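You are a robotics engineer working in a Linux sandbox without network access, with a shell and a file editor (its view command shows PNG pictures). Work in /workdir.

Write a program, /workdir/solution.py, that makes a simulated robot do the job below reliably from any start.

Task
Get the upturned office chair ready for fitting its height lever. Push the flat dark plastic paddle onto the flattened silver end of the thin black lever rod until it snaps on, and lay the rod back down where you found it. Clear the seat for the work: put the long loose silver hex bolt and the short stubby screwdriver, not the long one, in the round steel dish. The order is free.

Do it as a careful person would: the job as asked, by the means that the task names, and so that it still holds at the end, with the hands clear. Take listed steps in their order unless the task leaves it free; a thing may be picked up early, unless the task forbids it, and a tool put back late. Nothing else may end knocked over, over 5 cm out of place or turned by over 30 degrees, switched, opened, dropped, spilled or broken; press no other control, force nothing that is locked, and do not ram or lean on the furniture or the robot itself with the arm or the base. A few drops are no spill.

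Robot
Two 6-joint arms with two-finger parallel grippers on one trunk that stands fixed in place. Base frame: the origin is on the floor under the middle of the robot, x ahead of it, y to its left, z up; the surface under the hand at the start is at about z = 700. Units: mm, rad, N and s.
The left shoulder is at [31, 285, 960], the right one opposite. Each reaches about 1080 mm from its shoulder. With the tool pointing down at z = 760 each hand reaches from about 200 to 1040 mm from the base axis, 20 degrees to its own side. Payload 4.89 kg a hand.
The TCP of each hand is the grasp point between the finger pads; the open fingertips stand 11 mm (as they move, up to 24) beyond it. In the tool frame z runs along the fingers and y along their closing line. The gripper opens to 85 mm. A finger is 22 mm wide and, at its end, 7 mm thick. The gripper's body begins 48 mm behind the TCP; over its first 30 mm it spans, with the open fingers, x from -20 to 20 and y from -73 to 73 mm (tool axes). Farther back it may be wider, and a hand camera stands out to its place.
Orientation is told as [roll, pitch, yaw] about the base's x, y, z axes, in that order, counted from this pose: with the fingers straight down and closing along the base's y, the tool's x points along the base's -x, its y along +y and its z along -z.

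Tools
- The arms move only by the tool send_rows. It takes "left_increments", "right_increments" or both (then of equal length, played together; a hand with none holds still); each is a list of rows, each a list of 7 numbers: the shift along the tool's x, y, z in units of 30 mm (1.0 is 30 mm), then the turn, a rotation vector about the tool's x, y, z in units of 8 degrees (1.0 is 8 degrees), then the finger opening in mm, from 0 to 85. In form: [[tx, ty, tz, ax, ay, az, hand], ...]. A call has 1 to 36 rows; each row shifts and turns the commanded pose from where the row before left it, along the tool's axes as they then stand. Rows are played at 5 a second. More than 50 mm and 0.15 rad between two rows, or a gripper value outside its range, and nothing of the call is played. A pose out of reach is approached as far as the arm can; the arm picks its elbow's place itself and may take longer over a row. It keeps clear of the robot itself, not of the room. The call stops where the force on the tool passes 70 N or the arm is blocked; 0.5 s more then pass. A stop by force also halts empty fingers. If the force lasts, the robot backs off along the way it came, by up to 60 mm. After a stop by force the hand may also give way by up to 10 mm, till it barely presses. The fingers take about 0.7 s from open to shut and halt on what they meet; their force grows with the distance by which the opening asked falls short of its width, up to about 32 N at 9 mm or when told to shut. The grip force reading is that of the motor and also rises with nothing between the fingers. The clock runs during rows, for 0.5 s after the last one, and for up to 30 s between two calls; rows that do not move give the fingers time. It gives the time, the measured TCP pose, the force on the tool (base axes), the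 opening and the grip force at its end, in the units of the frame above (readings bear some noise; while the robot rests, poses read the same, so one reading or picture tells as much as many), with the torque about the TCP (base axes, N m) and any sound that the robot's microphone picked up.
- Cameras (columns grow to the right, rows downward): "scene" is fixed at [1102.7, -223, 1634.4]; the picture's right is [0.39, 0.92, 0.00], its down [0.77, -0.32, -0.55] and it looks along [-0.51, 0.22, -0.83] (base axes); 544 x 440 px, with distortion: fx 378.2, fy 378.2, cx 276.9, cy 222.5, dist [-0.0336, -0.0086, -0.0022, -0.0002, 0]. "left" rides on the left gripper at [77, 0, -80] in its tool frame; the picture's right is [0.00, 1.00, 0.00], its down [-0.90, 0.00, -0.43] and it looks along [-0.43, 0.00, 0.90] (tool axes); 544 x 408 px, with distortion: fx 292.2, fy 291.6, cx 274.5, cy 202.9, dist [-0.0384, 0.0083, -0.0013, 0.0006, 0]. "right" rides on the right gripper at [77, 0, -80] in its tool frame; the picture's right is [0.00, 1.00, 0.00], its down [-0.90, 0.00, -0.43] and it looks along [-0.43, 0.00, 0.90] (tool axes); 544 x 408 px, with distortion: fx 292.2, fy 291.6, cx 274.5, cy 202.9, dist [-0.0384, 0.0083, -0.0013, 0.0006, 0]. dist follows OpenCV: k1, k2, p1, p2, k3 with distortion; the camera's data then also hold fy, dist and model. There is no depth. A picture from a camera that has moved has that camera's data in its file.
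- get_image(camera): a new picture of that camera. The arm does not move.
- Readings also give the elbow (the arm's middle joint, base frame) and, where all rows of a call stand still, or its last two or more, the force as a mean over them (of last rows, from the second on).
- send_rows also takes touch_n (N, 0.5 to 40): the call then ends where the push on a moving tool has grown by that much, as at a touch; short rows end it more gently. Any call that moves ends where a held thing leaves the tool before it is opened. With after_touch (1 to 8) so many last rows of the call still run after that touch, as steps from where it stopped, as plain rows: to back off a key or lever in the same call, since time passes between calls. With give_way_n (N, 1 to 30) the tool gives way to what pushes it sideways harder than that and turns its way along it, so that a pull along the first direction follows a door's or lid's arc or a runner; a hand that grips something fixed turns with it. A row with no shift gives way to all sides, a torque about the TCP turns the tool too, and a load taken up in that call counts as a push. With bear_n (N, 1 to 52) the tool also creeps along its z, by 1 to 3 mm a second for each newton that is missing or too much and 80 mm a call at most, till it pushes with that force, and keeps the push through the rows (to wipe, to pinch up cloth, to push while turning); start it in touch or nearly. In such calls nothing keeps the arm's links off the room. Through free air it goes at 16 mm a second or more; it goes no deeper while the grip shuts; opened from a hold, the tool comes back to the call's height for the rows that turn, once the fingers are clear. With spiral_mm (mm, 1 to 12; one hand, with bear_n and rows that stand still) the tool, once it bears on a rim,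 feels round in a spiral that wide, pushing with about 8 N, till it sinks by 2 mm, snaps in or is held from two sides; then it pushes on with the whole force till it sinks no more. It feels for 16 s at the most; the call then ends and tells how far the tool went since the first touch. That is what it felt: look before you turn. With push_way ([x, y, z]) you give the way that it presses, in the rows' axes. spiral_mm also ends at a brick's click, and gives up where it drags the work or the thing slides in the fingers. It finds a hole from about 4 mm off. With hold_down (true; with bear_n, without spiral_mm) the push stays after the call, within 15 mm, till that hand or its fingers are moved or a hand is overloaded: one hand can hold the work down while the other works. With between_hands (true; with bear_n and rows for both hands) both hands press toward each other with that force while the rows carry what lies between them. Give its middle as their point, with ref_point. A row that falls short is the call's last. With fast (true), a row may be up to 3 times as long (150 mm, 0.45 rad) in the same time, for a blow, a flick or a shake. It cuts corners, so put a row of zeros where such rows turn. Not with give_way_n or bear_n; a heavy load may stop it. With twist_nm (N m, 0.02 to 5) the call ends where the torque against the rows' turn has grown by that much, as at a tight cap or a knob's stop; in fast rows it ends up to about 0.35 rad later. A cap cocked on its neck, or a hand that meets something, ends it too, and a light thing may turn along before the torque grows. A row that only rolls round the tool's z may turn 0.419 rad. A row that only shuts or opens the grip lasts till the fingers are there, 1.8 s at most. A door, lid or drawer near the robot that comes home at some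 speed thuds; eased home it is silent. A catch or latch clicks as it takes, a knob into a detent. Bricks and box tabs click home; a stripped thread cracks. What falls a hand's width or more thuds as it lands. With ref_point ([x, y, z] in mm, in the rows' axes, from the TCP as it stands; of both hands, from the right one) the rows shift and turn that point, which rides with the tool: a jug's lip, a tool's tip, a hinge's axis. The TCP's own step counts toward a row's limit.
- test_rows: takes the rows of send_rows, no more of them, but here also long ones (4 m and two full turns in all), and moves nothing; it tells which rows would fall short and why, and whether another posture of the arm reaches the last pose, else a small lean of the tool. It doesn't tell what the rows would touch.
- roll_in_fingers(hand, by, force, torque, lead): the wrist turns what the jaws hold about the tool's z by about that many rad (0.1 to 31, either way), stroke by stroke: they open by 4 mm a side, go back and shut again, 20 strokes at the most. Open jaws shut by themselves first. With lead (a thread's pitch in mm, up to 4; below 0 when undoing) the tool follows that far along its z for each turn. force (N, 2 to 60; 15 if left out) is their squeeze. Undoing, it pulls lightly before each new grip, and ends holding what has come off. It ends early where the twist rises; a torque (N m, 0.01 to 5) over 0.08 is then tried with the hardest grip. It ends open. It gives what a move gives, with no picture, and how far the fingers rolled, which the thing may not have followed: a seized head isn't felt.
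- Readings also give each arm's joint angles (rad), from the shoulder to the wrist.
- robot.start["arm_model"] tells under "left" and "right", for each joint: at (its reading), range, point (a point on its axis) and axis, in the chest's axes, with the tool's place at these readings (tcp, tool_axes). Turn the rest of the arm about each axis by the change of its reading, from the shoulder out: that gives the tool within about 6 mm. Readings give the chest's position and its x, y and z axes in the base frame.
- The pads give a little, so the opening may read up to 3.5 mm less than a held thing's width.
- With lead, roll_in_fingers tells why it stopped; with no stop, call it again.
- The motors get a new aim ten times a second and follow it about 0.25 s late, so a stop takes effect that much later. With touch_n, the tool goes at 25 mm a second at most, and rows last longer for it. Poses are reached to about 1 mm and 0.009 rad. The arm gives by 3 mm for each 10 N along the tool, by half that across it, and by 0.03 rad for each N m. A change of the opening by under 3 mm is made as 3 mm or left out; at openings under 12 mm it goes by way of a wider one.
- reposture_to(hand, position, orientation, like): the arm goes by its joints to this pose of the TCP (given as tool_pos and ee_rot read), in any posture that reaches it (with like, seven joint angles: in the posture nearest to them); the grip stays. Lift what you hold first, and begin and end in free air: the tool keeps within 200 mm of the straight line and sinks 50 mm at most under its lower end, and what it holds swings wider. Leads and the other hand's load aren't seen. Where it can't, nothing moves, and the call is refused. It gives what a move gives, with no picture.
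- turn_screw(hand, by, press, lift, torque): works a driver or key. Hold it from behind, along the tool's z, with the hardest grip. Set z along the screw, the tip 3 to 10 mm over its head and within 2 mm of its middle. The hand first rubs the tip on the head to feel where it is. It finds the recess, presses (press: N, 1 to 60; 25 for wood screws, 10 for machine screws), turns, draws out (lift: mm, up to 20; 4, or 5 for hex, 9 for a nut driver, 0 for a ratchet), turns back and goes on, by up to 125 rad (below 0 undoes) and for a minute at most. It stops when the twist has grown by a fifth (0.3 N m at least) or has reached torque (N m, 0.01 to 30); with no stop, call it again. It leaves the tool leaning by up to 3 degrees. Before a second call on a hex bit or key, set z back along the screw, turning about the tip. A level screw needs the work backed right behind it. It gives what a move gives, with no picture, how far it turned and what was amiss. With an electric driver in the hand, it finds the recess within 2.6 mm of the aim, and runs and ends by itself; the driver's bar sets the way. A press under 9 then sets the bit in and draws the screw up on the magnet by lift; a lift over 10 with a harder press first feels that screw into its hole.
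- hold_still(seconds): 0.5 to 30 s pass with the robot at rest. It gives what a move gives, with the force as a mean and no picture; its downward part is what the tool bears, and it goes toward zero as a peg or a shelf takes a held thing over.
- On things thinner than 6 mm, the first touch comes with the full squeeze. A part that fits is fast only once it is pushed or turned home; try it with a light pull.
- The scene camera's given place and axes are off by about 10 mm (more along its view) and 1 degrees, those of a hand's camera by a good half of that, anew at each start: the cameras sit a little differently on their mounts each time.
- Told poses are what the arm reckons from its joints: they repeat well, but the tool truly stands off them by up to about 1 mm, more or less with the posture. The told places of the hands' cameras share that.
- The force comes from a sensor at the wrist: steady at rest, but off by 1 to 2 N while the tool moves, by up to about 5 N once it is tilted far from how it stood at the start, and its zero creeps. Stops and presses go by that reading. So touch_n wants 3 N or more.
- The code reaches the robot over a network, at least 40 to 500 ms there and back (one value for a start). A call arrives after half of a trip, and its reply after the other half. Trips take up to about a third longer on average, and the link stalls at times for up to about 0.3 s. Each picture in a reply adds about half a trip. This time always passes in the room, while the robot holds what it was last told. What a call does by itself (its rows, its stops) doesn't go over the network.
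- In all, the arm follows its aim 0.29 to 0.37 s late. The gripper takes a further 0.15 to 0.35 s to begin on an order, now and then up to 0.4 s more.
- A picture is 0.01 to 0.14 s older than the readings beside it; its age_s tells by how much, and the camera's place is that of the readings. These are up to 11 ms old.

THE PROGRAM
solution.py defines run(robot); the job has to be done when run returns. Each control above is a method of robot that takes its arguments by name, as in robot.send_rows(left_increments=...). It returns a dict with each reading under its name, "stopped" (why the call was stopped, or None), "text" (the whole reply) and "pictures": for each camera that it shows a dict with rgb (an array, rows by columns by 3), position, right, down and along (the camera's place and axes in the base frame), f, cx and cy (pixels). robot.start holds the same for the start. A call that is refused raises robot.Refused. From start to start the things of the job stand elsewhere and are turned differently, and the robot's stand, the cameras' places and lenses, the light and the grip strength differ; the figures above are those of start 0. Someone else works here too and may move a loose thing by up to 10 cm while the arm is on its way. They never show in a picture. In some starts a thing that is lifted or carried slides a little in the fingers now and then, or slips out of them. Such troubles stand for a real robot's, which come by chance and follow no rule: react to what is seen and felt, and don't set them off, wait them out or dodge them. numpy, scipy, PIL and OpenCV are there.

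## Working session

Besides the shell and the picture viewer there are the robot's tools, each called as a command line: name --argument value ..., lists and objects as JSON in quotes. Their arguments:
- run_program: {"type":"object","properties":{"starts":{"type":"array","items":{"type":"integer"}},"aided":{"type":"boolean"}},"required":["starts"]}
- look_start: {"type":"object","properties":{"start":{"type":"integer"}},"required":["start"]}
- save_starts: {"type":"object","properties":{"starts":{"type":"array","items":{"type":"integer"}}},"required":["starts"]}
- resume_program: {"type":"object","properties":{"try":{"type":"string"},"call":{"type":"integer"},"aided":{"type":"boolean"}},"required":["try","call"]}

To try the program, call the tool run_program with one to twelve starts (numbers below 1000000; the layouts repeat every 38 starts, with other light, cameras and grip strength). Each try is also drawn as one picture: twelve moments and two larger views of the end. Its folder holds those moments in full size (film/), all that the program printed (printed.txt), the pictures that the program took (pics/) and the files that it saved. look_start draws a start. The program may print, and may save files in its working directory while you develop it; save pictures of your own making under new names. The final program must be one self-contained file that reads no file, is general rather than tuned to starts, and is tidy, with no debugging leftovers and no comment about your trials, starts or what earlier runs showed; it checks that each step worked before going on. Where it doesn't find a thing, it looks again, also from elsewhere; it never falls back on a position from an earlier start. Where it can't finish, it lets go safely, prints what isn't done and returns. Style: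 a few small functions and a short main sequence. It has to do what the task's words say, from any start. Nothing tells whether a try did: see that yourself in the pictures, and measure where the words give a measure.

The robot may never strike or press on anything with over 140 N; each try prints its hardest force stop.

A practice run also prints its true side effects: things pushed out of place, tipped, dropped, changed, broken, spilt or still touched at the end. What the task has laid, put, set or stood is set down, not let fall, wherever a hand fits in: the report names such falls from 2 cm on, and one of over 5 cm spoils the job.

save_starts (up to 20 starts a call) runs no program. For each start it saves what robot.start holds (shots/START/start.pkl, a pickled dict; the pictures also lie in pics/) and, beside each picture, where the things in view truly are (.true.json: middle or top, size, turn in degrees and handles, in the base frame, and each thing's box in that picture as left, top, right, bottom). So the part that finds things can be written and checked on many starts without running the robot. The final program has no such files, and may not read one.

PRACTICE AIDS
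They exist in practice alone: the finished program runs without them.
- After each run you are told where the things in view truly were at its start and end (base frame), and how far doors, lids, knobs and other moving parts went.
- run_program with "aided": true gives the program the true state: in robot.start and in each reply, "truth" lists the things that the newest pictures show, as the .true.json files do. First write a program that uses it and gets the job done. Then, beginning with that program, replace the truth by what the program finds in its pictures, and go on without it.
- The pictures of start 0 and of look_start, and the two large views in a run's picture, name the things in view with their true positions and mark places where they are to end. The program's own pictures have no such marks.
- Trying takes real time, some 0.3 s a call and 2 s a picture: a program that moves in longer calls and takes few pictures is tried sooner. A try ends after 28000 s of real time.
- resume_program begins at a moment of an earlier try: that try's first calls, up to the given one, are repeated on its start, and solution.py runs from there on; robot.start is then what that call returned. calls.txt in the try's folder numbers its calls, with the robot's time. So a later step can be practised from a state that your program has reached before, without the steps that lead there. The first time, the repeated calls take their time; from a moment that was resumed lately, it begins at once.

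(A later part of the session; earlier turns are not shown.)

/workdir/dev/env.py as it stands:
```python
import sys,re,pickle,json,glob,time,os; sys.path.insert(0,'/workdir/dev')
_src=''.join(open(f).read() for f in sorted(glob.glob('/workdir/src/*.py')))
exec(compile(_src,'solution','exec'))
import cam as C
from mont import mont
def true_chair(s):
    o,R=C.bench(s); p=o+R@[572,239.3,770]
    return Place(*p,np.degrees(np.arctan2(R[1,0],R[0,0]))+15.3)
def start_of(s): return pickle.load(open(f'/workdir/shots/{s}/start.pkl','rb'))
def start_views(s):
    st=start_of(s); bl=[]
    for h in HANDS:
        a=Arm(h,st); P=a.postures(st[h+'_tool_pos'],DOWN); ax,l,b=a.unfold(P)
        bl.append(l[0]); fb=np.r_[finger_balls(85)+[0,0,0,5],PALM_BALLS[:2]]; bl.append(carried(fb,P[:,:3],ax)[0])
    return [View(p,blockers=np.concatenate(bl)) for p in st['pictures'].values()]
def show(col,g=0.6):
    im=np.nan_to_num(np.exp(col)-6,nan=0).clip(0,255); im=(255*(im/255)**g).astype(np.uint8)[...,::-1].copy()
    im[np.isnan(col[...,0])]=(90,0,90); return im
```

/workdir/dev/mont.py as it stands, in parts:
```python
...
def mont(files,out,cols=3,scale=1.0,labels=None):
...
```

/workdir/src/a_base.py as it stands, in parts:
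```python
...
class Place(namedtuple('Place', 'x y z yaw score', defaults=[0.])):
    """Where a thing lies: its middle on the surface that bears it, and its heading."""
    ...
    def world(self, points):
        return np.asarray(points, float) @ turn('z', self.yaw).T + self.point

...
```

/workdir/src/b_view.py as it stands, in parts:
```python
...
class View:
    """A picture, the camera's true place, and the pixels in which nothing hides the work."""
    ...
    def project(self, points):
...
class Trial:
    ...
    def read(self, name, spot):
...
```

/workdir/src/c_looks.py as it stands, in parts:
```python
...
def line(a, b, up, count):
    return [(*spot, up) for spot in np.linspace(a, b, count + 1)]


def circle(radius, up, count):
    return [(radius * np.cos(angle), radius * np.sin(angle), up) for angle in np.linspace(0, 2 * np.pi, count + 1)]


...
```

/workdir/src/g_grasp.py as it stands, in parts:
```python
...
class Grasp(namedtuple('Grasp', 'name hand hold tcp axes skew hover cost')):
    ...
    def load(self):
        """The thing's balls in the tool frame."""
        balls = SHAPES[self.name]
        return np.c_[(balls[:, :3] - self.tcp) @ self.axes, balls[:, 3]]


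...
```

```bash
cd /workdir && cat runs/013_start4/log.txt | cut -c1-260; cat runs/013_start4/printed.txt | tail -20; ls runs/013_start4 runs/013_start4/pics | head -50
```

```text
  #27 sight bolt r280 (946.0,190.0,770 y107.0 s0.93) true [946.0, 194.0, 779.0] y105.0 tilt0
  #27 sight bolt r280 (944.2,195.4,770 y106.2 s0.90) true [946.0, 194.0, 779.0] y105.0 tilt0
  #27 sight stubby r280 (967.1,56.1,770 y-167.3 s0.86) true [964.0, 61.0, 786.0] y-165.0 tilt0
  #27 sight stubby r280 (967.3,60.8,770 y-164.5 s0.95) true [964.0, 61.0, 786.0] y-165.0 tilt0
chair (1105.7,163.2,770 y15.8 s0.27) mounts [-1.1  5.2 -4.4] [-0.6 -4.2 14.1]
  #29 sight paddle r260 (590.5,-251.5,700 y1.4 s0.71) true [591.0, -250.0, 707.0] y-90.0 tilt90
  #29 sight dish r260 (344.1,-159.5,700 y0.0 s0.35) true [527.0, 179.0, 721.0] y2.0 tilt0
  #29 sight rod r260 (535.9,-75.6,700 y-0.4 s0.94) true [536.0, -74.0, 708.0] y-90.0 tilt92
  #31 sight dish r260 (526.9,180.7,700 y0.0 s0.79) true [527.0, 179.0, 721.0] y2.0 tilt0
  #33 sight dish r130 (527.3,177.7,700 y0.0 s0.72) true [527.0, 179.0, 721.0] y2.0 tilt0
  #35 sight bolt r130 (918.5,243.1,770 y112.0 s0.94) true [919.0, 244.0, 779.0] y111.0 tilt0
  #37 sight bolt r130 (898.8,281.6,770 y114.4 s0.94) true [900.0, 282.0, 779.0] y112.0 tilt0
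  #39 sight bolt r130 (899.5,279.8,770 y113.8 s0.95) true [900.0, 282.0, 779.0] y112.0 tilt0
#39 PICK bolt left tilt10 roll0 sk0 (1, 6.7, 10, 28.0, 0, 0) hv45 c18
  #41 sight bolt r30 (902.2,274.7,770 y113.3 s0.92) true [900.0, 282.0, 779.0] y112.0 tilt0
   #45 t90 left 3r  [899.2 281.8 798.6] F [-0.8  0.3 -0.4] gap 9.9 38.9 
   #46 t91 left 5r  [899.5 281.5 822.9] F [-0.6  0.3 -1. ] gap 9.9 38.4 
   #47 t96 left 19r  [545.1 183.2 794.7] F [ 0.2  0.2 -0.4] gap 9.9 38.8 
  #48 sight dish r120 (529.8,175.4,700 y0.0 s0.59) true [527.0, 179.0, 721.0] y2.0 tilt0
#48 SET [544.1 183.5 729.5]
   inhand bolt [2.1 0.2 0.3] dyaw 0.0 tilt 12
   #50 t99 left 11r {'touch_n': 6.0} [545.7 183.2 743.2] F [-0.2  0.7  0.3] gap 9.9 39.0 
   #51 t101 left 18r {'touch_n': 4.0} [546.1 183.2 742. ] F [-0.1  0.4  0.7] gap 9.9 38.6 stopped in row 5 (left hand): the force on the tool changed by as much as was asked; the commanded pose now lies on the row's line, as far along as the tool got
   #52 t102 left 1r  [545.9 183.  742.8] F [-0.2  0.4 -0.5] gap 9.9 38.7 
  #57 sight stubby r130 (964.1,59.8,770 y-163.9 s0.93) true [964.0, 61.0, 786.0] y-165.0 tilt0
#57 PICK stubby left tilt30 roll0 sk0 (-20, 15, 32, 52.0, 0, 0) hv90 c13
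  #59 sight stubby r30 (965.3,59.9,770 y-164.4 s0.93) true [964.0, 61.0, 786.0] y-165.0 tilt0
   #63 t126 left 3r  [984.   65.6 796.8] F [ 1.7 -0.4  4.8] gap 31.5 39.1 
   #64 t127 left 5r  [984.1  65.8 821.1] F [ 0.6 -0.8  2.6] gap 31.5 38.8 
   #65 t135 left 36r  [645.  143.5 802.4] F [-0.1  0.  -2.4] gap 31.5 38.5 
   #66 t139 left 16r  [494.2 178.1 794.6] F [ 0.2  0.8 -3.1] gap 31.5 38.9 
  #67 sight dish r120 (525.8,177.9,700 y0.0 s0.34) true [527.0, 179.0, 721.0] y2.0 tilt0
   #68 t141 left 5r  [547.6 178.1 866.5] F [ 0.1 -0.2 -2.1] gap 31.5 38.4 
  #69 sight dish r130 (525.4,178.2,700 y0.0 s0.59) true [527.0, 179.0, 721.0] y2.0 tilt0
   #70 t144 left 7r  [487.6 178.5 862.7] F [ 0.2 -0.1  0.9] gap 31.5 38.2 
  #71 sight dish r130 (528.4,180.4,700 y0.0 s0.61) true [527.0, 179.0, 721.0] y2.0 tilt0
   #72 t147 left 11r  [496.3 180.5 795.1] F [-0.3  0.9 -4.1] gap 31.5 38.8 
  #73 sight dish r120 (526.7,178.6,700 y0.0 s0.33) true [527.0, 179.0, 721.0] y2.0 tilt0
   #74 t149 left 5r  [548.9 181.3 866.3] F [-0.8  0.6 -2.7] gap 31.5 39.1 
  #75 sight dish r130 (528.0,179.1,700 y0.0 s0.58) true [527.0, 179.0, 721.0] y2.0 tilt0
   #76 t151 left 7r  [490.  179.3 863.2] F [ 0.  -0.9  0.5] gap 31.5 38.9 
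  #77 sight dish r130 (526.1,179.4,700 y0.0 s0.63) true [527.0, 179.0, 721.0] y2.0 tilt0
   #78 t155 left 11r  [494.  179.8 794.6] F [ 0.   1.4 -3.3] gap 31.5 38.9 
  #79 sight dish r120 (526.0,177.7,700 y0.0 s0.34) true [527.0, 179.0, 721.0] y2.0 tilt0
   #80 t157 left 5r  [546.2 179.6 866.5] F [-0.3  0.3 -1. ] gap 31.5 38.7 
  #81 sight dish r130 (529.7,177.7,700 y0.0 s0.55) true [527.0, 179.0, 721.0] y2.0 tilt0
   #82 t159 left 7r  [492.  177.6 862.2] F [ 0.4 -0.9  0.3] gap 31.5 39.1 
  #83 sight dish r130 (526.1,179.4,700 y0.0 s0.63) true [527.0, 179.0, 721.0] y2.0 tilt0
   #84 t163 left 11r  [493.6 179.7 794.6] F [-0.2  1.2 -3.2] gap 31.5 38.3 
  #85 sight dish r120 (525.9,178.2,700 y0.0 s0.33) true [527.0, 179.0, 721.0] y2.0 tilt0
   #86 t165 left 5r  [546.9 179.3 865.4] F [-0.6  1.1 -1.3] gap 31.5 38.5 
  #87 sight dish r130 (529.7,177.3,700 y0.0 s0.54) true [527.0, 179.0, 721.0] y2.0 tilt0
   #88 t167 left 7r  [492.3 176.9 862.4] F [-0.4 -0.1  0. ] gap 31.5 38.8 
  #89 sight dish r130 (526.3,179.6,700 y0.0 s0.63) true [527.0, 179.0, 721.0] y2.0 tilt0
PRINT the dish does not stay in sight
#89 RECOVER
   #91 t176 left 36r  [894.6  85.9 832.3] F [ 1.2 -1.5  1.8] gap 31.5 38.7 
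   #92 t178 left 8r  [983.7  66.  824.5] F [ 1.4 -0.5  3.3] gap 31.5 38.0 
#92 SET [984.2  65.6 797.4]
   inhand stubby [-0.4  0.4  0.8] dyaw -0.0 tilt 1
   #94 t180 left 3r {'touch_n': 6.0} [984.8  65.7 811.6] F [ 1.5 -1.7  3.1] gap 31.5 38.8 
   #95 t183 left 18r {'touch_n': 4.0} [984.9  65.8 796.9] F [ 2.6 -0.5  4.7] gap 31.5 38.3 stopped in row 13 (left hand): the force on the tool changed by as much as was asked; the commanded pose now lies on the row's line, as far along as the tool got
   #96 t184 left 1r  [984.8  65.6 797.9] F [ 2.1 -0.8  3.5] gap 31.5 38.9 
  #101 sight stubby r130 (966.5,59.6,770 y-164.1 s0.90) true [965.0, 60.0, 786.0] y-164.0 tilt0
#101 PICK stubby left tilt30 roll0 sk0 (-20, 15, 32, 52.0, 0, 0) hv90 c12
  #103 sight stubby r30 (967.3,59.8,770 y-165.2 s0.90) true [965.0, 60.0, 786.0] y-164.0 tilt0
   #107 t204 left 3r  [986.6  65.9 797.2] F [ 1.1 -1.6  3.4] gap 31.5 38.5 
   #108 t206 left 5r  [986.7  65.8 822.5] F [ 1.7 -1.1  2.8] gap 31.5 39.0 
   #109 t214 left 36r  [645.4 144.9 802.9] F [ 0.1  0.4 -1.8] gap 31.5 39.2 
   #110 t218 left 16r  [493.6 180.3 794.1] F [-0.9  1.1 -3.7] gap 31.5 38.5 
  #111 sight dish r120 (525.6,178.4,700 y0.0 s0.33) true [527.0, 179.0, 721.0] y2.0 tilt0
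   #112 t220 left 5r  [546.  181.  865.5] F [-0.5  0.1 -2.9] gap 31.5 39.3 
  #113 sight dish r130 (528.0,179.3,700 y0.0 s0.58) true [527.0, 179.0, 721.0] y2.0 tilt0
   #114 t222 left 7r  [489.4 180.8 861.6] F [0.  0.  0.7] gap 31.5 38.9 
  #115 sight dish r130 (526.1,179.4,700 y0.0 s0.63) true [527.0, 179.0, 721.0] y2.0 tilt0
   #116 t226 left 11r  [493.3 180.6 793.9] F [-0.1  0.1 -3.1] gap 31.5 39.6 
  #117 sight dish r120 (525.8,177.2,700 y0.0 s0.34) true [527.0, 179.0, 721.0] y2.0 tilt0
   #118 t228 left 5r  [546.  181.2 865.3] F [-0.3  0.5 -1.6] gap 31.5 39.0 
  #119 sight dish r130 (527.9,178.5,700 y0.0 s0.57) true [527.0, 179.0, 721.0] y2.0 tilt0
   #120 t230 left 7r  [489.6 179.9 861.1] F [ 0.8 -0.8  0.1] gap 31.5 38.6 
  #121 sight dish r130 (528.3,180.4,700 y0.0 s0.63) true [527.0, 179.0, 721.0] y2.0 tilt0
   #122 t234 left 11r  [494.8 181.9 794. ] F [ 0.   1.1 -3.6] gap 31.5 38.2 
  #123 sight dish r120 (529.9,177.1,700 y0.0 s0.33) true [527.0, 179.0, 721.0] y2.0 tilt0
   #124 t236 left 5r  [547.9 182.2 865.3] F [-0.3  0.3 -1.9] gap 31.5 38.9 
  #125 sight dish r130 (529.9,177.8,700 y0.0 s0.56) true [527.0, 179.0, 721.0] y2.0 tilt0
   #126 t238 left 7r  [491.7 180.  861.7] F [ 0.5 -0.5  1. ] gap 31.5 39.1 
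  #127 sight dish r130 (526.2,179.1,700 y0.0 s0.63) true [527.0, 179.0, 721.0] y2.0 tilt0
   #128 t241 left 11r  [493.  181.1 793.6] F [-0.8  1.3 -3.2] gap 31.5 38.9 
  #129 sight dish r120 (526.2,177.4,700 y0.0 s0.31) true [527.0, 179.0, 721.0] y2.0 tilt0
   #130 t243 left 5r  [545.9 179.2 865.9] F [-0.6  0.2 -1.8] gap 31.5 38.9 
  #131 sight dish r130 (528.2,179.2,700 y0.0 s0.58) true [527.0, 179.0, 721.0] y2.0 tilt0
   #132 t246 left 7r  [490.3 178.8 863.3] F [ 0.4 -0.5  0.4] gap 31.5 38.8 
  #133 sight dish r130 (526.0,179.3,700 y0.0 s0.63) true [527.0, 179.0, 721.0] y2.0 tilt0
PRINT the dish does not stay in sight
#133 RECOVER
   #135 t255 left 36r  [896.5  86.5 834.4] F [ 0.5 -0.6  2.9] gap 31.5 38.4 
   #136 t257 left 8r  [986.6  65.2 827.4] F [ 0.9 -0.9  3.8] gap 31.5 38.7 
#136 SET [986.7  65.4 797.4]
   inhand stubby [ 1.6 -0.1  0.1] dyaw -0.2 tilt 0
   #138 t259 left 4r {'touch_n': 6.0} [986.7  65.5 811.5] F [ 1.2 -1.   2.9] gap 31.5 39.3 
   #139 t262 left 18r {'touch_n': 4.0} [987.5  65.2 797.5] F [ 0.9 -1.4  4.3] gap 31.5 38.8 stopped in row 14 (left hand): the force on the tool changed by as much as was asked; the commanded pose now lies on the row's line, as far along as the tool got
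   #140 t263 left 1r  [987.8  65.1 798.1] F [ 0.6 -1.7  3. ] gap 31.5 38.9 
  #145 sight stubby r130 (966.9,57.7,770 y-163.6 s0.93) true [966.0, 59.0, 786.0] y-164.0 tilt0
#145 PICK stubby left tilt30 roll0 sk0 (-20, 15, 32, 52.0, 0, 0) hv90 c13
  #147 sight stubby r30 (966.2,57.4,770 y-163.7 s0.94) true [966.0, 59.0, 786.0] y-164.0 tilt0
   #151 t284 left 3r  [986.7  64.2 797.1] F [ 1.5 -1.   4.3] gap 31.5 38.7 
   #152 t286 left 5r  [986.8  64.2 821.6] F [ 0.5 -1.3  2.5] gap 31.5 38.3 
   #153 t294 left 36r  [644.8 145.8 801.8] F [-0.3 -0.1 -2.1] gap 31.5 38.6 
   #154 t298 left 16r  [493.6 182.3 793.4] F [-0.4  0.4 -3.8] gap 31.5 38.5 
  #155 sight dish r120 (529.6,176.7,700 y0.0 s0.30) true [527.0, 179.0, 721.0] y2.0 tilt0
   #156 t300 left 5r  [545.7 179.5 866.8] F [-1.   0.3 -2.6] gap 31.5 38.9 
  #157 sight dish r130 (528.5,178.3,700 y0.0 s0.57) true [527.0, 179.0, 721.0] y2.0 tilt0
   #158 t302 left 7r  [489.8 178.3 863.1] F [0.8 0.1 0.7] gap 31.5 39.3 
  #159 sight dish r130 (526.6,180.6,700 y0.0 s0.63) true [527.0, 179.0, 721.0] y2.0 tilt0
   #160 t306 left 11r  [493.8 180.3 794.9] F [ 0.   1.  -3.3] gap 31.5 38.9 
  #161 sight dish r120 (525.9,178.1,700 y0.0 s0.34) true [527.0, 179.0, 721.0] y2.0 tilt0
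   #162 t308 left 5r  [545.8 181.1 866.4] F [-0.5  0.6 -2.2] gap 31.5 38.4 
  #163 sight dish r130 (525.2,178.2,700 y0.0 s0.57) true [527.0, 179.0, 721.0] y2.0 tilt0
   #164 t310 left 7r  [486.8 178.  863.1] F [ 0.2 -0.9  0.7] gap 31.5 38.4 
  #165 sight dish r130 (528.4,180.4,700 y0.0 s0.62) true [527.0, 179.0, 721.0] y2.0 tilt0
   #166 t314 left 11r  [496.1 179.9 794.9] F [-1.4  0.2 -4. ] gap 31.5 38.2 
  #167 sight dish r120 (526.3,178.1,700 y0.0 s0.32) true [527.0, 179.0, 721.0] y2.0 tilt0
   #168 t316 left 5r  [547.7 180.8 866.3] F [-1.6  0.2 -2.5] gap 31.5 39.0 
  #169 sight dish r130 (528.3,178.8,700 y0.0 s0.57) true [527.0, 179.0, 721.0] y2.0 tilt0
   #170 t318 left 7r  [490.1 178.9 862.8] F [ 0.2 -1.  -0.3] gap 31.5 38.8 
  #171 sight dish r130 (526.3,179.2,700 y0.0 s0.64) true [527.0, 179.0, 721.0] y2.0 tilt0
   #172 t321 left 11r  [493.  178.6 795.3] F [-0.5  0.3 -3.4] gap 31.5 38.6 
  #173 sight dish r120 (525.8,177.3,700 y0.0 s0.34) true [527.0, 179.0, 721.0] y2.0 tilt0
   #174 t323 left 5r  [545.9 179.  866.7] F [-0.5  0.4 -2.4] gap 31.5 38.7 
  #175 sight dish r130 (526.6,177.6,700 y0.0 s0.58) true [527.0, 179.0, 721.0] y2.0 tilt0
   #176 t326 left 7r  [487.9 177.2 862.7] F [ 0.1 -0.2 -0.1] gap 31.5 38.5 
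  #177 sight dish r130 (528.3,180.8,700 y0.0 s0.63) true [527.0, 179.0, 721.0] y2.0 tilt0
PRINT the dish does not stay in sight
#177 RECOVER
   #179 t335 left 36r  [895.6  85.2 834.5] F [ 0.6 -0.7  2.5] gap 31.5 38.8 
   #180 t337 left 8r  [987.   65.3 828.2] F [ 0.8 -1.2  3. ] gap 31.5 38.8 
#180 SET [987.   63.6 797.4]
   inhand stubby [ 1.  -0.1  0.3] dyaw -0.8 tilt 0
   #182 t339 left 4r {'touch_n': 6.0} [987.3  65.5 812.7] F [ 0.7 -1.2  3.1] gap 31.5 38.6 
   #183 t342 left 18r {'touch_n': 4.0} [987.1  65.5 797.4] F [ 1.6 -1.4  4.2] gap 31.5 38.9 stopped in row 14 (left hand): the force on the tool changed by as much as was asked; the commanded pose now lies on the row's line, as far along as the tool got
   #184 t343 left 1r  [987.3  65.6 797.8] F [ 1.4 -1.5  2.8] gap 31.5 38.7 
  #189 sight stubby r130 (967.0,57.8,770 y-163.0 s0.94) true [967.0, 59.0, 786.0] y-163.0 tilt0
#189 PICK stubby left tilt30 roll0 sk0 (-20, 15, 32, 52.0, 0, 0) hv90 c13
  #191 sight stubby r30 (968.5,58.3,770 y-163.8 s0.94) true [967.0, 59.0, 786.0] y-163.0 tilt0
   #195 t364 left 3r  [986.9  63.4 797.7] F [ 0.9 -1.3  4.3] gap 31.5 38.5 
   #196 t366 left 5r  [987.5  63.5 822. ] F [ 0.4 -2.1  2.3] gap 31.5 39.0 
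   #197 t374 left 36r  [641.  146.7 804. ] F [ 0.   0.7 -1.6] gap 31.5 38.7 
   #198 t378 left 15r  [495.7 181.2 796.3] F [-0.1  0.9 -3.5] gap 31.5 38.5 
  #199 sight dish r120 (526.3,178.2,700 y0.0 s0.32) true [527.0, 179.0, 721.0] y2.0 tilt0
   #200 t380 left 5r  [548.8 181.6 867.7] F [-0.5  1.2 -2.2] gap 31.5 38.7 
  #201 sight dish r130 (526.2,178.7,700 y0.0 s0.57) true [527.0, 179.0, 721.0] y2.0 tilt0
   #202 t383 left 7r  [488.8 178.9 864.4] F [ 0.4 -1.   0.1] gap 31.5 38.5 
  #203 sight dish r130 (528.5,180.2,700 y0.0 s0.61) true [527.0, 179.0, 721.0] y2.0 tilt0
   #204 t386 left 11r  [496.3 181.2 796.7] F [-0.4  0.9 -2.6] gap 31.5 38.7 
  #205 sight dish r120 (526.6,178.5,700 y0.0 s0.32) true [527.0, 179.0, 721.0] y2.0 tilt0
   #206 t388 left 5r  [549.3 181.2 867.8] F [-0.5 -0.3 -2.3] gap 31.5 39.1 
  #207 sight dish r130 (529.0,179.4,700 y0.0 s0.59) true [527.0, 179.0, 721.0] y2.0 tilt0
   #208 t390 left 7r  [491.4 180.  864.6] F [ 0.5 -0.7  1. ] gap 31.5 38.6 
  #209 sight dish r130 (526.9,179.8,700 y0.0 s0.62) true [527.0, 179.0, 721.0] y2.0 tilt0
   #210 t394 left 11r  [494.6 180.3 796.6] F [-0.4  0.3 -2.8] gap 31.5 38.7 
  #211 sight dish r120 (525.8,177.7,700 y0.0 s0.33) true [527.0, 179.0, 721.0] y2.0 tilt0
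   #212 t396 left 5r  [547.9 180.2 866.9] F [-0.8  0.6 -2.3] gap 31.5 39.1 
  #213 sight dish r130 (526.2,178.3,700 y0.0 s0.59) true [527.0, 179.0, 721.0] y2.0 tilt0
   #214 t398 left 7r  [489.1 178.8 864.6] F [-0.1 -0.4  0.2] gap 31.5 38.4 
  #215 sight dish r130 (526.5,179.4,700 y0.0 s0.62) true [527.0, 179.0, 721.0] y2.0 tilt0
   #216 t402 left 11r  [494.8 179.5 797.2] F [-0.8  0.5 -3.1] gap 31.5 38.8 
  #217 sight dish r120 (526.6,178.7,700 y0.0 s0.34) true [527.0, 179.0, 721.0] y2.0 tilt0
   #218 t404 left 5r  [547.9 179.6 868. ] F [-0.6 -0.2 -1.9] gap 31.5 38.9 
  #219 sight dish r130 (527.4,177.7,700 y0.0 s0.59) true [527.0, 179.0, 721.0] y2.0 tilt0
   #220 t406 left 7r  [490.7 177.7 865.1] F [ 0.3 -0.4  1. ] gap 31.5 38.7 
  #221 sight dish r130 (526.9,180.4,700 y0.0 s0.63) true [527.0, 179.0, 721.0] y2.0 tilt0
PRINT the dish does not stay in sight
#221 RECOVER
   #223 t415 left 36r  [895.7  83.5 834. ] F [ 1.5 -1.1  2.5] gap 31.5 38.8 
   #224 t418 left 8r  [986.3  62.4 827. ] F [ 1.8 -1.6  3.2] gap 31.5 39.2 
#224 SET [987.   63.9 797.4]
   inhand stubby [ 0.4  0.4 -0.5] dyaw 0.4 tilt 1
   #226 t419 left 4r {'touch_n': 6.0} [986.1  62.7 810.2] F [ 0.3 -0.9  2.9] gap 31.5 39.0 
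   #227 t422 left 18r {'touch_n': 4.0} [986.5  62.8 797.7] F [ 0.9 -1.4  4.8] gap 31.5 38.5 stopped in row 12 (left hand): the force on the tool changed by as much as was asked; the commanded pose now lies on the row's line, as far along as the tool got
   #228 t423 left 1r  [986.7  62.5 798.8] F [ 0.8 -1.4  3.5] gap 31.5 38.8 
  #233 sight stubby r130 (967.0,55.8,770 y-162.9 s0.95) true [966.0, 57.0, 786.0] y-163.0 tilt0
#233 PICK stubby left tilt30 roll0 sk0 (-20, 15, 32, 52.0, 0, 0) hv90 c12
  #235 sight stubby r30 (966.5,55.2,770 y-163.1 s0.92) true [966.0, 57.0, 786.0] y-163.0 tilt0
   #239 t444 left 3r  [986.8  61.9 797.5] F [ 1.  -1.6  4.1] gap 31.5 38.7 
   #240 t446 left 5r  [986.9  61.9 822.1] F [ 0.8 -0.8  3.1] gap 31.5 39.1 
   #241 t454 left 36r  [639.1 144.2 803.6] F [-0.1 -0.7 -2.1] gap 31.5 38.8 
   #242 t457 left 15r  [494.6 178.8 796.1] F [ 0.   0.1 -3.9] gap 31.5 38.8 
  #243 sight dish r120 (526.2,177.8,700 y0.0 s0.33) true [527.0, 179.0, 721.0] y2.0 tilt0
   #244 t460 left 5r  [546.7 179.2 866.3] F [-0.3  0.5 -1.4] gap 31.5 38.3 
  #245 sight dish r130 (529.7,177.7,700 y0.0 s0.58) true [527.0, 179.0, 721.0] y2.0 tilt0
   #246 t462 left 7r  [491.4 176.6 863.8] F [ 0.3 -0.4  0.9] gap 31.5 38.7 
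  #247 sight dish r130 (527.4,179.8,700 y0.0 s0.61) true [527.0, 179.0, 721.0] y2.0 tilt0
   #248 t466 left 11r  [494.9 178.4 795.9] F [-0.8  0.9 -3.3] gap 31.5 38.7 
  #249 sight dish r120 (526.6,179.4,700 y0.0 s0.33) true [527.0, 179.0, 721.0] y2.0 tilt0
   #250 t467 left 5r  [547.3 178.7 866.5] F [-0.5  0.3 -2.1] gap 31.5 39.4 
  #251 sight dish r130 (526.2,176.5,700 y0.0 s0.58) true [527.0, 179.0, 721.0] y2.0 tilt0
   #252 t470 left 7r  [487.8 175.6 864. ] F [ 0.3 -0.7  0. ] gap 31.5 39.0 
  #253 sight dish r130 (527.6,180.1,700 y0.0 s0.59) true [527.0, 179.0, 721.0] y2.0 tilt0
   #254 t472 left 7r  [547.2 178.2 866.8] F [-0.1  0.  -2. ] gap 31.5 38.8 
  #255 sight dish r130 (530.6,178.1,700 y0.0 s0.57) true [527.0, 179.0, 721.0] y2.0 tilt0
   #256 t475 left 7r  [ 522.8  177.4 1004.8] F [-0.5  0.5 -2.7] gap 31.5 39.2 
  #257 sight dish r260 (526.9,180.6,700 y0.0 s0.65) true [527.0, 179.0, 721.0] y2.0 tilt0
   #258 t477 left 8r  [546.5 179.1 867.1] F [-0.5  0.2 -2.1] gap 31.5 39.3 
  #259 sight dish r130 (526.3,178.1,700 y0.0 s0.56) true [527.0, 179.0, 721.0] y2.0 tilt0
   #260 t480 left 7r  [488.4 177.  863.6] F [ 0.1 -0.7  0.2] gap 31.5 39.2 
  #261 sight dish r130 (526.4,179.8,700 y0.0 s0.63) true [527.0, 179.0, 721.0] y2.0 tilt0
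   #262 t483 left 11r  [493.7 178.6 795.8] F [-0.6  0.7 -3.5] gap 31.5 38.7 
  #263 sight dish r120 (525.7,177.8,700 y0.0 s0.34) true [527.0, 179.0, 721.0] y2.0 tilt0
   #264 t485 left 5r  [546.5 178.7 867.4] F [-1.3  0.4 -1.8] gap 31.5 39.0 
  #265 sight dish r130 (526.2,178.1,700 y0.0 s0.59) true [527.0, 179.0, 721.0] y2.0 tilt0
   #266 t487 left 7r  [488.  177.2 863.5] F [-0.2 -0.4  0.2] gap 31.5 38.5 
  #267 sight dish r130 (526.5,179.4,700 y0.0 s0.61) true [527.0, 179.0, 721.0] y2.0 tilt0
   #268 t491 left 11r  [493.6 178.4 796.5] F [-0.2  0.7 -3.6] gap 31.5 38.4 
  #269 sight dish r120 (526.2,178.1,700 y0.0 s0.32) true [527.0, 179.0, 721.0] y2.0 tilt0
   #270 t493 left 5r  [546.3 178.3 867.4] F [-0.9  0.7 -1.5] gap 31.5 39.0 
  #271 sight dish r130 (529.1,177.1,700 y0.0 s0.59) true [527.0, 179.0, 721.0] y2.0 tilt0
   #272 t495 left 7r  [491.5 175.3 864.1] F [-0.2  0.3  0. ] gap 31.5 38.9 
  #273 sight dish r130 (527.1,181.0,700 y0.0 s0.62) true [527.0, 179.0, 721.0] y2.0 tilt0
PRINT the dish does not stay in sight
#273 RECOVER
   #275 t504 left 36r  [896.1  82.2 834.6] F [ 0.5 -0.9  3.5] gap 31.5 38.5 
   #276 t507 left 8r  [987.2  61.7 827. ] F [ 1.1 -1.4  2.8] gap 31.5 38.9 
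#276 SET [987.   61.9 797.4]
   inhand stubby [ 0.3  0.5 -0.7] dyaw -0.1 tilt 0
   #278 t508 left 4r {'touch_n': 6.0} [987.2  61.6 811.8] F [ 0.7 -0.7  3.9] gap 31.5 38.6 
   #279 t512 left 18r {'touch_n': 4.0} [987.7  61.7 797.9] F [ 2.  -1.   4.6] gap 31.5 39.0 stopped in row 13 (left hand): the force on the tool changed by as much as was asked; the commanded pose now lies on the row's line, as far along as the tool got
   #280 t513 left 1r  [987.6  61.8 798.4] F [ 2.  -1.4  3.1] gap 31.5 38.7 
  #285 sight stubby r130 (969.0,54.8,770 y-162.6 s0.93) true [967.0, 55.0, 786.0] y-163.0 tilt0
#285 PICK stubby left tilt30 roll0 sk0 (-20, 15, 32, 52.0, 0, 0) hv90 c13
  #287 sight stubby r30 (968.8,51.5,770 y-170.2 s0.90) true [967.0, 55.0, 786.0] y-163.0 tilt0
   #291 t534 left 3r  [988.9  61.1 797.7] F [ 1.2 -0.3  4.1] gap 31.5 38.7 
   #292 t535 left 5r  [988.9  61.1 822.8] F [ 1.2 -1.3  2.8] gap 31.5 39.2 
   #293 t544 left 36r  [639.7 144.6 803.7] F [ 0.9 -0.1 -1.8] gap 31.5 38.6 
   #294 t547 left 15r  [494.2 179.7 795.1] F [-0.5  0.7 -3.6] gap 31.5 38.6 
  #295 sight dish r120 (526.2,177.8,700 y0.0 s0.32) true [527.0, 179.0, 721.0] y2.0 tilt0
   #296 t549 left 5r  [546.6 180.4 866.1] F [-0.7  0.4 -1.8] gap 31.5 39.0 
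  #297 sight dish r130 (527.0,178.6,700 y0.0 s0.58) true [527.0, 179.0, 721.0] y2.0 tilt0
   #298 t552 left 7r  [488.1 178.1 863.2] F [ 0.2 -0.3  1.3] gap 31.5 38.3 
  #299 sight dish r130 (527.3,180.6,700 y0.0 s0.61) true [527.0, 179.0, 721.0] y2.0 tilt0
   #300 t555 left 11r  [493.7 179.  795.7] F [ 0.1  1.1 -3.3] gap 31.5 39.2 
  #301 sight dish r120 (525.9,177.7,700 y0.0 s0.34) true [527.0, 179.0, 721.0] y2.0 tilt0
   #302 t557 left 5r  [547.  179.2 866.5] F [-1.   0.3 -2.4] gap 31.5 38.5 
  #303 sight dish r130 (525.8,177.6,700 y0.0 s0.59) true [527.0, 179.0, 721.0] y2.0 tilt0
   #304 t559 left 7r  [487.1 177.  863.4] F [0.  0.3 0.6] gap 31.5 39.0 
  #305 sight dish r130 (525.9,179.3,700 y0.0 s0.61) true [527.0, 179.0, 721.0] y2.0 tilt0
   #306 t563 left 11r  [492.4 178.5 795.9] F [ 0.1  1.4 -3.3] gap 31.5 38.7 
  #307 sight dish r120 (525.7,177.6,700 y0.0 s0.33) true [527.0, 179.0, 721.0] y2.0 tilt0
   #308 t565 left 5r  [544.9 178.  866.2] F [-0.3  0.9 -1.6] gap 31.5 39.1 
  #309 sight dish r130 (525.9,178.2,700 y0.0 s0.56) true [527.0, 179.0, 721.0] y2.0 tilt0
   #310 t567 left 7r  [486.9 176.2 863.4] F [0.3 0.3 1.3] gap 31.5 38.8 
  #311 sight dish r130 (529.0,180.2,700 y0.0 s0.61) true [527.0, 179.0, 721.0] y2.0 tilt0
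   #312 t570 left 11r  [496.5 170.1 795.1] F [-0.6  1.3 -3.5] gap 31.5 38.7 
  #313 sight dish r120 (525.7,177.5,700 y0.0 s0.33) true [527.0, 179.0, 721.0] y2.0 tilt0
   #314 t572 left 5r  [547.9 184.  866.1] F [-0.7  0.4 -2.4] gap 31.5 38.2 
  #315 sight dish r130 (530.2,179.8,700 y0.0 s0.57) true [527.0, 179.0, 721.0] y2.0 tilt0
   #316 t575 left 8r  [493.2 168.7 863.7] F [-0.1 -0.1  0.3] gap 31.5 38.7 
  #317 sight dish r130 (525.8,177.0,700 y0.0 s0.60) true [527.0, 179.0, 721.0] y2.0 tilt0
PRINT the dish does not stay in sight
#317 RECOVER
   #319 t584 left 36r  [864.2  87.3 836.1] F [ 0.5 -0.7  3.1] gap 31.5 38.7 
   #320 t587 left 12r  [988.5  60.4 827.5] F [ 1.1 -0.7  3. ] gap 31.5 38.5 
#320 SET [989.   61.1 797.4]
   inhand stubby [ 1.5 -0.5 -1.2] dyaw -0.7 tilt 0
   #322 t589 left 4r {'touch_n': 6.0} [988.4  60.6 810.7] F [ 0.8 -0.4  3.9] gap 31.5 39.1 
   #323 t592 left 18r {'touch_n': 4.0} [988.7  61.  797.8] F [ 1.2 -1.   4.7] gap 31.5 38.9 stopped in row 13 (left hand): the force on the tool changed by as much as was asked; the commanded pose now lies on the row's line, as far along as the tool got
   #324 t593 left 1r  [988.7  60.9 798.8] F [ 1.1 -1.1  3.5] gap 31.5 39.4 
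  #329 sight rod r130 (534.4,-75.6,700 y-0.3 s0.94) true [536.0, -74.0, 708.0] y-90.0 tilt92
  #331 sight paddle r130 (590.2,-251.0,700 y-1.0 s0.66) true [591.0, -250.0, 707.0] y-90.0 tilt90
#331 PICK rod left tilt0 roll0 sk0 (-20, 7.2, 8, 30.0, 0, 0) hv90 c2
  #333 sight rod r30 (534.9,-75.3,700 y-0.5 s0.75) true [536.0, -74.0, 708.0] y-90.0 tilt92
   #337 t620 left 3r  [514.2 -74.2 727. ] F [-0.2  0.3  0.4] gap 8.1 38.6 
   #338 t622 left 5r  [513.8 -73.9 751.9] F [-0.6  0.8 -0.8] gap 8.1 38.8 
   #339 t624 left 9r  [647.    7.5 749.3] F [-0.1  0.8 -1.4] gap 8.1 39.1 
#339 PICK paddle right tilt0 roll0 sk0 (-12, 7, 46, 66.0, 0, 0) hv90 c3
  #341 sight paddle r30 (591.7,-249.2,700 y-0.1 s0.70) true [591.0, -250.0, 707.0] y-90.0 tilt90
   #345 t638 right 3r  [ 578.4 -249.3  724.1] F [-0.6  0.1 -0.1] gap 45.9 38.6 
   #346 t640 right 5r  [ 578.2 -248.9  748.4] F [-0.4  1.  -1. ] gap 45.9 38.1 
   #347 t642 right 8r  [ 510.6 -127.6  746.7] F [-0.1  0.1 -0.2] gap 45.9 38.6 
#347 PUSH (564.4,-75.8,730 y44.7 s0.00)
   inhand rod [ 2.3  0.5 -1.6] dyaw -0.3 tilt 90
   inhand paddle [ 1.4  0.2 -0.4] dyaw -0.6 tilt 90
   #350 t644 right 3r {'touch_n': 6.0} [ 522.5 -115.6  746.6] F [-0.7  0.2 -0.2] gap 45.9 38.0 
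   #351 t648 right 33r {'touch_n': 4.0} [539.9 -98.6 745.8] F [-1.  -0.3 -0.8] gap 45.9 38.6 stopped in row 16 (right hand): the force on the tool changed by as much as was asked; the commanded pose now lies on the row's line, as far along as the tool got
   #352 t649 right 1r  [538.2 -99.7 746.3] F [-0.4  0.6 -0.6] gap 45.9 38.4 
   #353 t656 right 10r {'bear_n': 22.0, 'spiral_mm': 4} [564.3 -73.2 746.2] F [-0.5 -0.1 -0.5] gap 45.9 37.9 the right tool went since the first touch: [5.3, 5.9, -0.3] heard: snap stopped in row 10 (right hand): it sank and bears again, or is held from two si
pushed True
   #354 t657 right 1r  [563.5 -73.7 746.2] F [ 1.9  2.  -0.4] gap 45.9 38.5 
   #355 t658 right 1r  [563.2 -74.  746.3] F [ 2.9  2.5 -1.1] gap 45.9 38.8 
   #356 t658 right 1r  [562.7 -74.8 746.6] F [ 4.3  4.3 -1.6] gap 45.9 38.8 
   #357 t659 right 1r  [563.5 -74.  746.5] F [ 1.7  2.6 -1.4] gap 45.9 37.6 
fast True
   #362 t672 left 9r  [513.6 -75.4 756.1] F [-0.6  0.  -1.8] gap 8.1 39.4 
#362 SET [514.4 -75.5 726. ]
   inhand lever [ 2.5 -0.4 -2. ] dyaw 0.3 tilt 91
   #364 t674 left 4r {'touch_n': 6.0} [514.1 -76.  739.9] F [-0.4  0.6 -1.1] gap 8.1 38.7 
   #365 t677 left 18r {'touch_n': 4.0} [514.5 -75.9 726.8] F [0.  0.8 0.4] gap 8.1 38.5 stopped in row 13 (left hand): the force on the tool changed by as much as was asked; the commanded pose now lies on the row's line, as far along as the tool got
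   #366 t678 left 1r  [514.4 -75.9 727.7] F [-0.1  0.3 -1.3] gap 8.1 38.9 
cpu 36
solution.py:232: RuntimeWarning: invalid value encountered in divide
  edges = np.nan_to_num(sum(squares) / (sum(map(np.abs, squares)) + 1)).astype(np.complex64)
runs/013_start4:
calls.txt
film
film.png
log.txt
pics
printed.txt
solution.py
views.pkl

runs/013_start4/pics:
000_left.json
000_left.png
000_right.json
000_right.png
000_scene.json
000_scene.png
004_left.json
004_left.png
005_right.json
005_right.png
009_left.json
009_left.png
011_left.json
011_left.png
014_left.json
014_left.png
016_left.json
016_left.png
020_right.json
020_right.png
023_right.json
023_right.png
025_right.json
025_right.png
028_right.json
028_right.png
033_left.json
033_left.png
035_left.json
035_left.png
038_left.json
038_left.png
040_left.json
040_left.png
043_left.json
043_left.png
045_left.json
045_left.png
048_left.json
```

```bash
cd /workdir && cat dev/mont.py dev/cam.py; cat shots/0/pics/*scene*.true.json | head -80
```

```text
import sys,cv2,numpy as np
def mont(files,out,cols=3,scale=1.0,labels=None):
    ims=[cv2.imread(f) if isinstance(f,str) else f for f in files]
    h=max(i.shape[0] for i in ims); w=max(i.shape[1] for i in ims)
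    rows=(len(ims)+cols-1)//cols
    M=np.zeros((rows*h,cols*w,3),np.uint8)
    for k,i in enumerate(ims):
        i=i.copy()
        if labels: cv2.putText(i,str(labels[k]),(4,16),0,0.55,(0,255,255),1,cv2.LINE_AA)
        M[k//cols*h:k//cols*h+i.shape[0],k%cols*w:k%cols*w+i.shape[1]]=i
    if scale!=1: M=cv2.resize(M,None,fx=scale,fy=scale,interpolation=cv2.INTER_AREA if scale<1 else cv2.INTER_CUBIC)
    cv2.imwrite(out,M)
if __name__=='__main__':
    mont(sys.argv[4:],sys.argv[1],int(sys.argv[2]),float(sys.argv[3]),[f.split('/')[-1][:-4] for f in sys.argv[4:]])
import json,cv2,numpy as np
def load(path):
    path=path[:-4] if path.endswith('.png') else path
    d=json.load(open(path+'.json'))
    for k in ('position','right','down','along','dist'): d[k]=np.array(d[k],float)
    d['rgb']=cv2.imread(path+'.png')[...,::-1].copy()
    return d
def K(c): return np.array([[c['f'],0,c['cx']],[0,c['fy'],c['cy']],[0,0,1.]])
def Rc(c): return np.array([c['right'],c['down'],c['along']])
def proj(c,P):
    P=np.asarray(P,float); q=(P-c['position'])@Rc(c).T
    x=q[...,0]/q[...,2]; y=q[...,1]/q[...,2]; k1,k2,p1,p2,k3=c['dist']; r2=x*x+y*y; g=1+k1*r2+k2*r2*r2
    return np.stack([c['f']*(x*g+2*p1*x*y+p2*(r2+2*x*x))+c['cx'],c['fy']*(y*g+p1*(r2+2*y*y)+2*p2*x*y)+c['cy']],-1)
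def ray(c,uv):
    uv=np.asarray(uv,float); n=cv2.undistortPoints(uv.reshape(-1,1,2),K(c),c['dist']).reshape(-1,2)
    d=np.c_[n,np.ones(len(n))]@Rc(c); return d.reshape(uv.shape[:-1]+(3,))
def onz(c,uv,z):
    d=ray(c,uv); return c['position']+d*((z-c['position'][2])/d[...,2])[...,None]
def plane(c,o,u,v,ur,vr,res):
    a=np.arange(ur[0],ur[1],res); b=np.arange(vr[0],vr[1],res)
    P=np.array(o,float)+a[None,:,None]*np.array(u,float)+b[:,None,None]*np.array(v,float)
    m=proj(c,P).astype(np.float32)
    return cv2.remap(c['rgb'],m[...,0],m[...,1],cv2.INTER_CUBIC)
def grid(im,ur,vr,res,step=10):
    im=np.ascontiguousarray(im)
    for a in np.arange(np.ceil(ur[0]/step)*step,ur[1],step):
        x=int(round((a-ur[0])/res)); im[::4,min(x,im.shape[1]-1)]=(255,255,0); cv2.putText(im,str(int(a)),(x+1,10),0,0.35,(255,255,0))
    for b in np.arange(np.ceil(vr[0]/step)*step,vr[1],step):
        y=int(round((b-vr[0])/res)); im[min(y,im.shape[0]-1),::4]=(255,255,0); cv2.putText(im,str(int(b)),(0,y-1),0,0.35,(255,255,0))
    return im
def gam(im,g=0.6): return (255*(im/255.)**g).astype(np.uint8)
def bench(s):
    s=s%38
    for c in ['scene','left','right']:
        for t in json.load(open(f'/workdir/shots/{s}/pics/000_{c}.true.json'))['things']:
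            if t['name']=='height lever rod':
                a=np.radians(t['yaw']+90)
                return np.array([t['centre'][0],t['centre'][1],0.]),np.array([[np.cos(a),-np.sin(a),0],[np.sin(a),np.cos(a),0],[0,0,1]])
def things(s):
    T={}
    for c in ['scene','left','right']:
        for t in json.load(open(f'/workdir/shots/{s%38}/pics/000_{c}.true.json'))['things']: T.setdefault(t['name'],t)
    return T
{"time_s": 0.0, "things": [{"name": "height lever rod", "centre": [386.0, -124.0, 708.0], "size": [20.0, 20.0, 274.0], "yaw": -90.0, "tilt": 92, "foot_top_z": [690.0, 725.0], "box": [206, 170, 234, 234]}, {"name": "hex bolt", "centre": [845.0, 163.0, 779.0], "size": [58.0, 20.0, 17.0], "yaw": 5.0, "tilt": 0, "foot_top_z": [770.0, 787.0], "box": [373, 271, 390, 292]}, {"name": "steel parts dish", "centre": [470.0, 249.0, 721.0], "size": [150.0, 146.0, 42.0], "yaw": 42.0, "tilt": 0, "foot_top_z": [700.0, 742.0], "box": [315, 158, 363, 198]}, {"name": "stubby screwdriver", "centre": [976.0, -78.0, 786.0], "size": [95.0, 32.0, 32.0], "yaw": -105.0, "tilt": 0, "foot_top_z": [770.0, 802.0], "box": [298, 360, 342, 378]}, {"name": "castor", "centre": [693.0, 190.0, 1229.0], "size": [45.0, 18.0, 71.0], "yaw": -90.0, "tilt": 0, "foot_top_z": [1193.0, 1264.0], "box": [396, 71, 419, 94]}, {"name": "third castor wheel", "centre": [693.0, 187.0, 1245.0], "moves": "turns", "axis": [1.0, 0.0, 0.0], "pivot": [693.0, 187.0, 1245.0], "now": -0.0, "shut_open": [0.0, 360.0], "box": [388, 64, 430, 105]}, {"name": "worn castor", "centre": [791.0, -124.0, 1229.0], "size": [45.0, 18.0, 71.0], "yaw": -90.0, "tilt": 0, "foot_top_z": [1193.0, 1264.0], "box": [242, 168, 276, 188]}, {"name": "worn castor wheel", "centre": [791.0, -127.0, 1245.0], "moves": "turns", "axis": [1.0, 0.0, 0.0],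 "pivot": [791.0, -127.0, 1245.0], "now": -0.0, "shut_open": [0.0, 360.0], "box": [235, 157, 281, 206]}, {"name": "sponge", "centre": [595.0, -410.0, 716.0], "corners": [[629.0, -452.0, 703.0], [620.0, -362.0, 703.0], [560.0, -369.0, 703.0], [570.0, -458.0, 729.0]], "top_z": 732.0, "box": [119, 270, 163, 309]}, {"name": "cross-head screwdriver", "centre": [853.0, -294.0, 711.0], "size": [222.0, 31.0, 31.0], "yaw": -22.0, "tilt": 3, "foot_top_z": [690.0, 732.0], "box": [207, 318, 222, 415]}, {"name": "lever paddle", "centre": [441.0, -300.0, 707.0], "size": [46.0, 14.0, 77.0], "yaw": -90.0, "tilt": 90, "foot_top_z": [700.0, 714.0], "box": [157, 220, 178, 245]}, {"name": "gas lift column", "centre": [958.0, 115.0, 1090.0], "moves": "slides", "axis": [0.0, 0.0, 1.0], "now": 69.2, "shut_open": [0.0, 100.0], "box": [404, 224, 478, 306]}, {"name": "near left plate screw", "centre": [857.0, 196.0, 767.0], "size": [13.0, 11.0, 20.0], "yaw": -75.0, "tilt": 0, "foot_top_z": [757.0, 777.0]}, {"name": "five-star base", "centre": [958.0, 115.0, 1168.0], "handles": [[1074.0, -48.0, 1182.0]], "moves": "turns", "axis": [0.0, 0.0, 1.0], "pivot": [958.0, 115.0, 1169.0], "now": -0.0, "shut_open": [0.0, 360.0], "box": [262, 100, 558, 443]}]}
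```

```bash
cd /workdir && cat > dev/vw.py <<'EOF'
"""vw.py run cols scale lognumbers... -> v/m.png with the found place marked"""
exec(open('/workdir/dev/data.py').read())
def load_views(d): return pickle.load(open(f'/workdir/runs/{d}/views.pkl','rb'))
def as_view(rec):
    n,name,pic,eye,axes,bl,res,tr=rec
    v=View(pic,np.zeros(6),bl); v.eye,v.axes=eye,axes; return v
if __name__=='__main__':
    V=load_views(sys.argv[1]); ims=[];labs=[]; seen=set()
    for rec in V:
        if str(rec[0]) in sys.argv[4:] and rec[0] not in seen:
            seen.add(rec[0])
            v=as_view(rec); im=C.gam(v.picture['rgb'],0.75)[...,::-1].copy()
            cs,_=cv2.findContours((v.clear<0.5).astype(np.uint8),cv2.RETR_LIST,cv2.CHAIN_APPROX_SIMPLE); cv2.drawContours(im,cs,-1,(255,0,255),1)
            p=Place(*rec[6]); a,b=v.project(p.world([[0,0,8],[25,0,8]])).astype(int); cv2.circle(im,tuple(a),3,(0,0,255),1); cv2.line(im,tuple(a),tuple(b),(0,0,255),1)
            ims.append(im); labs.append(f'#{rec[0]} {rec[1]} {p.score:.2f}')
    mont(ims,'/workdir/v/m.png',int(sys.argv[2]),float(sys.argv[3]),labs)
EOF
python3 dev/vw.py 013_start4 3 0.9 33 48 67 69 71 257
```

```text
(no output)
```

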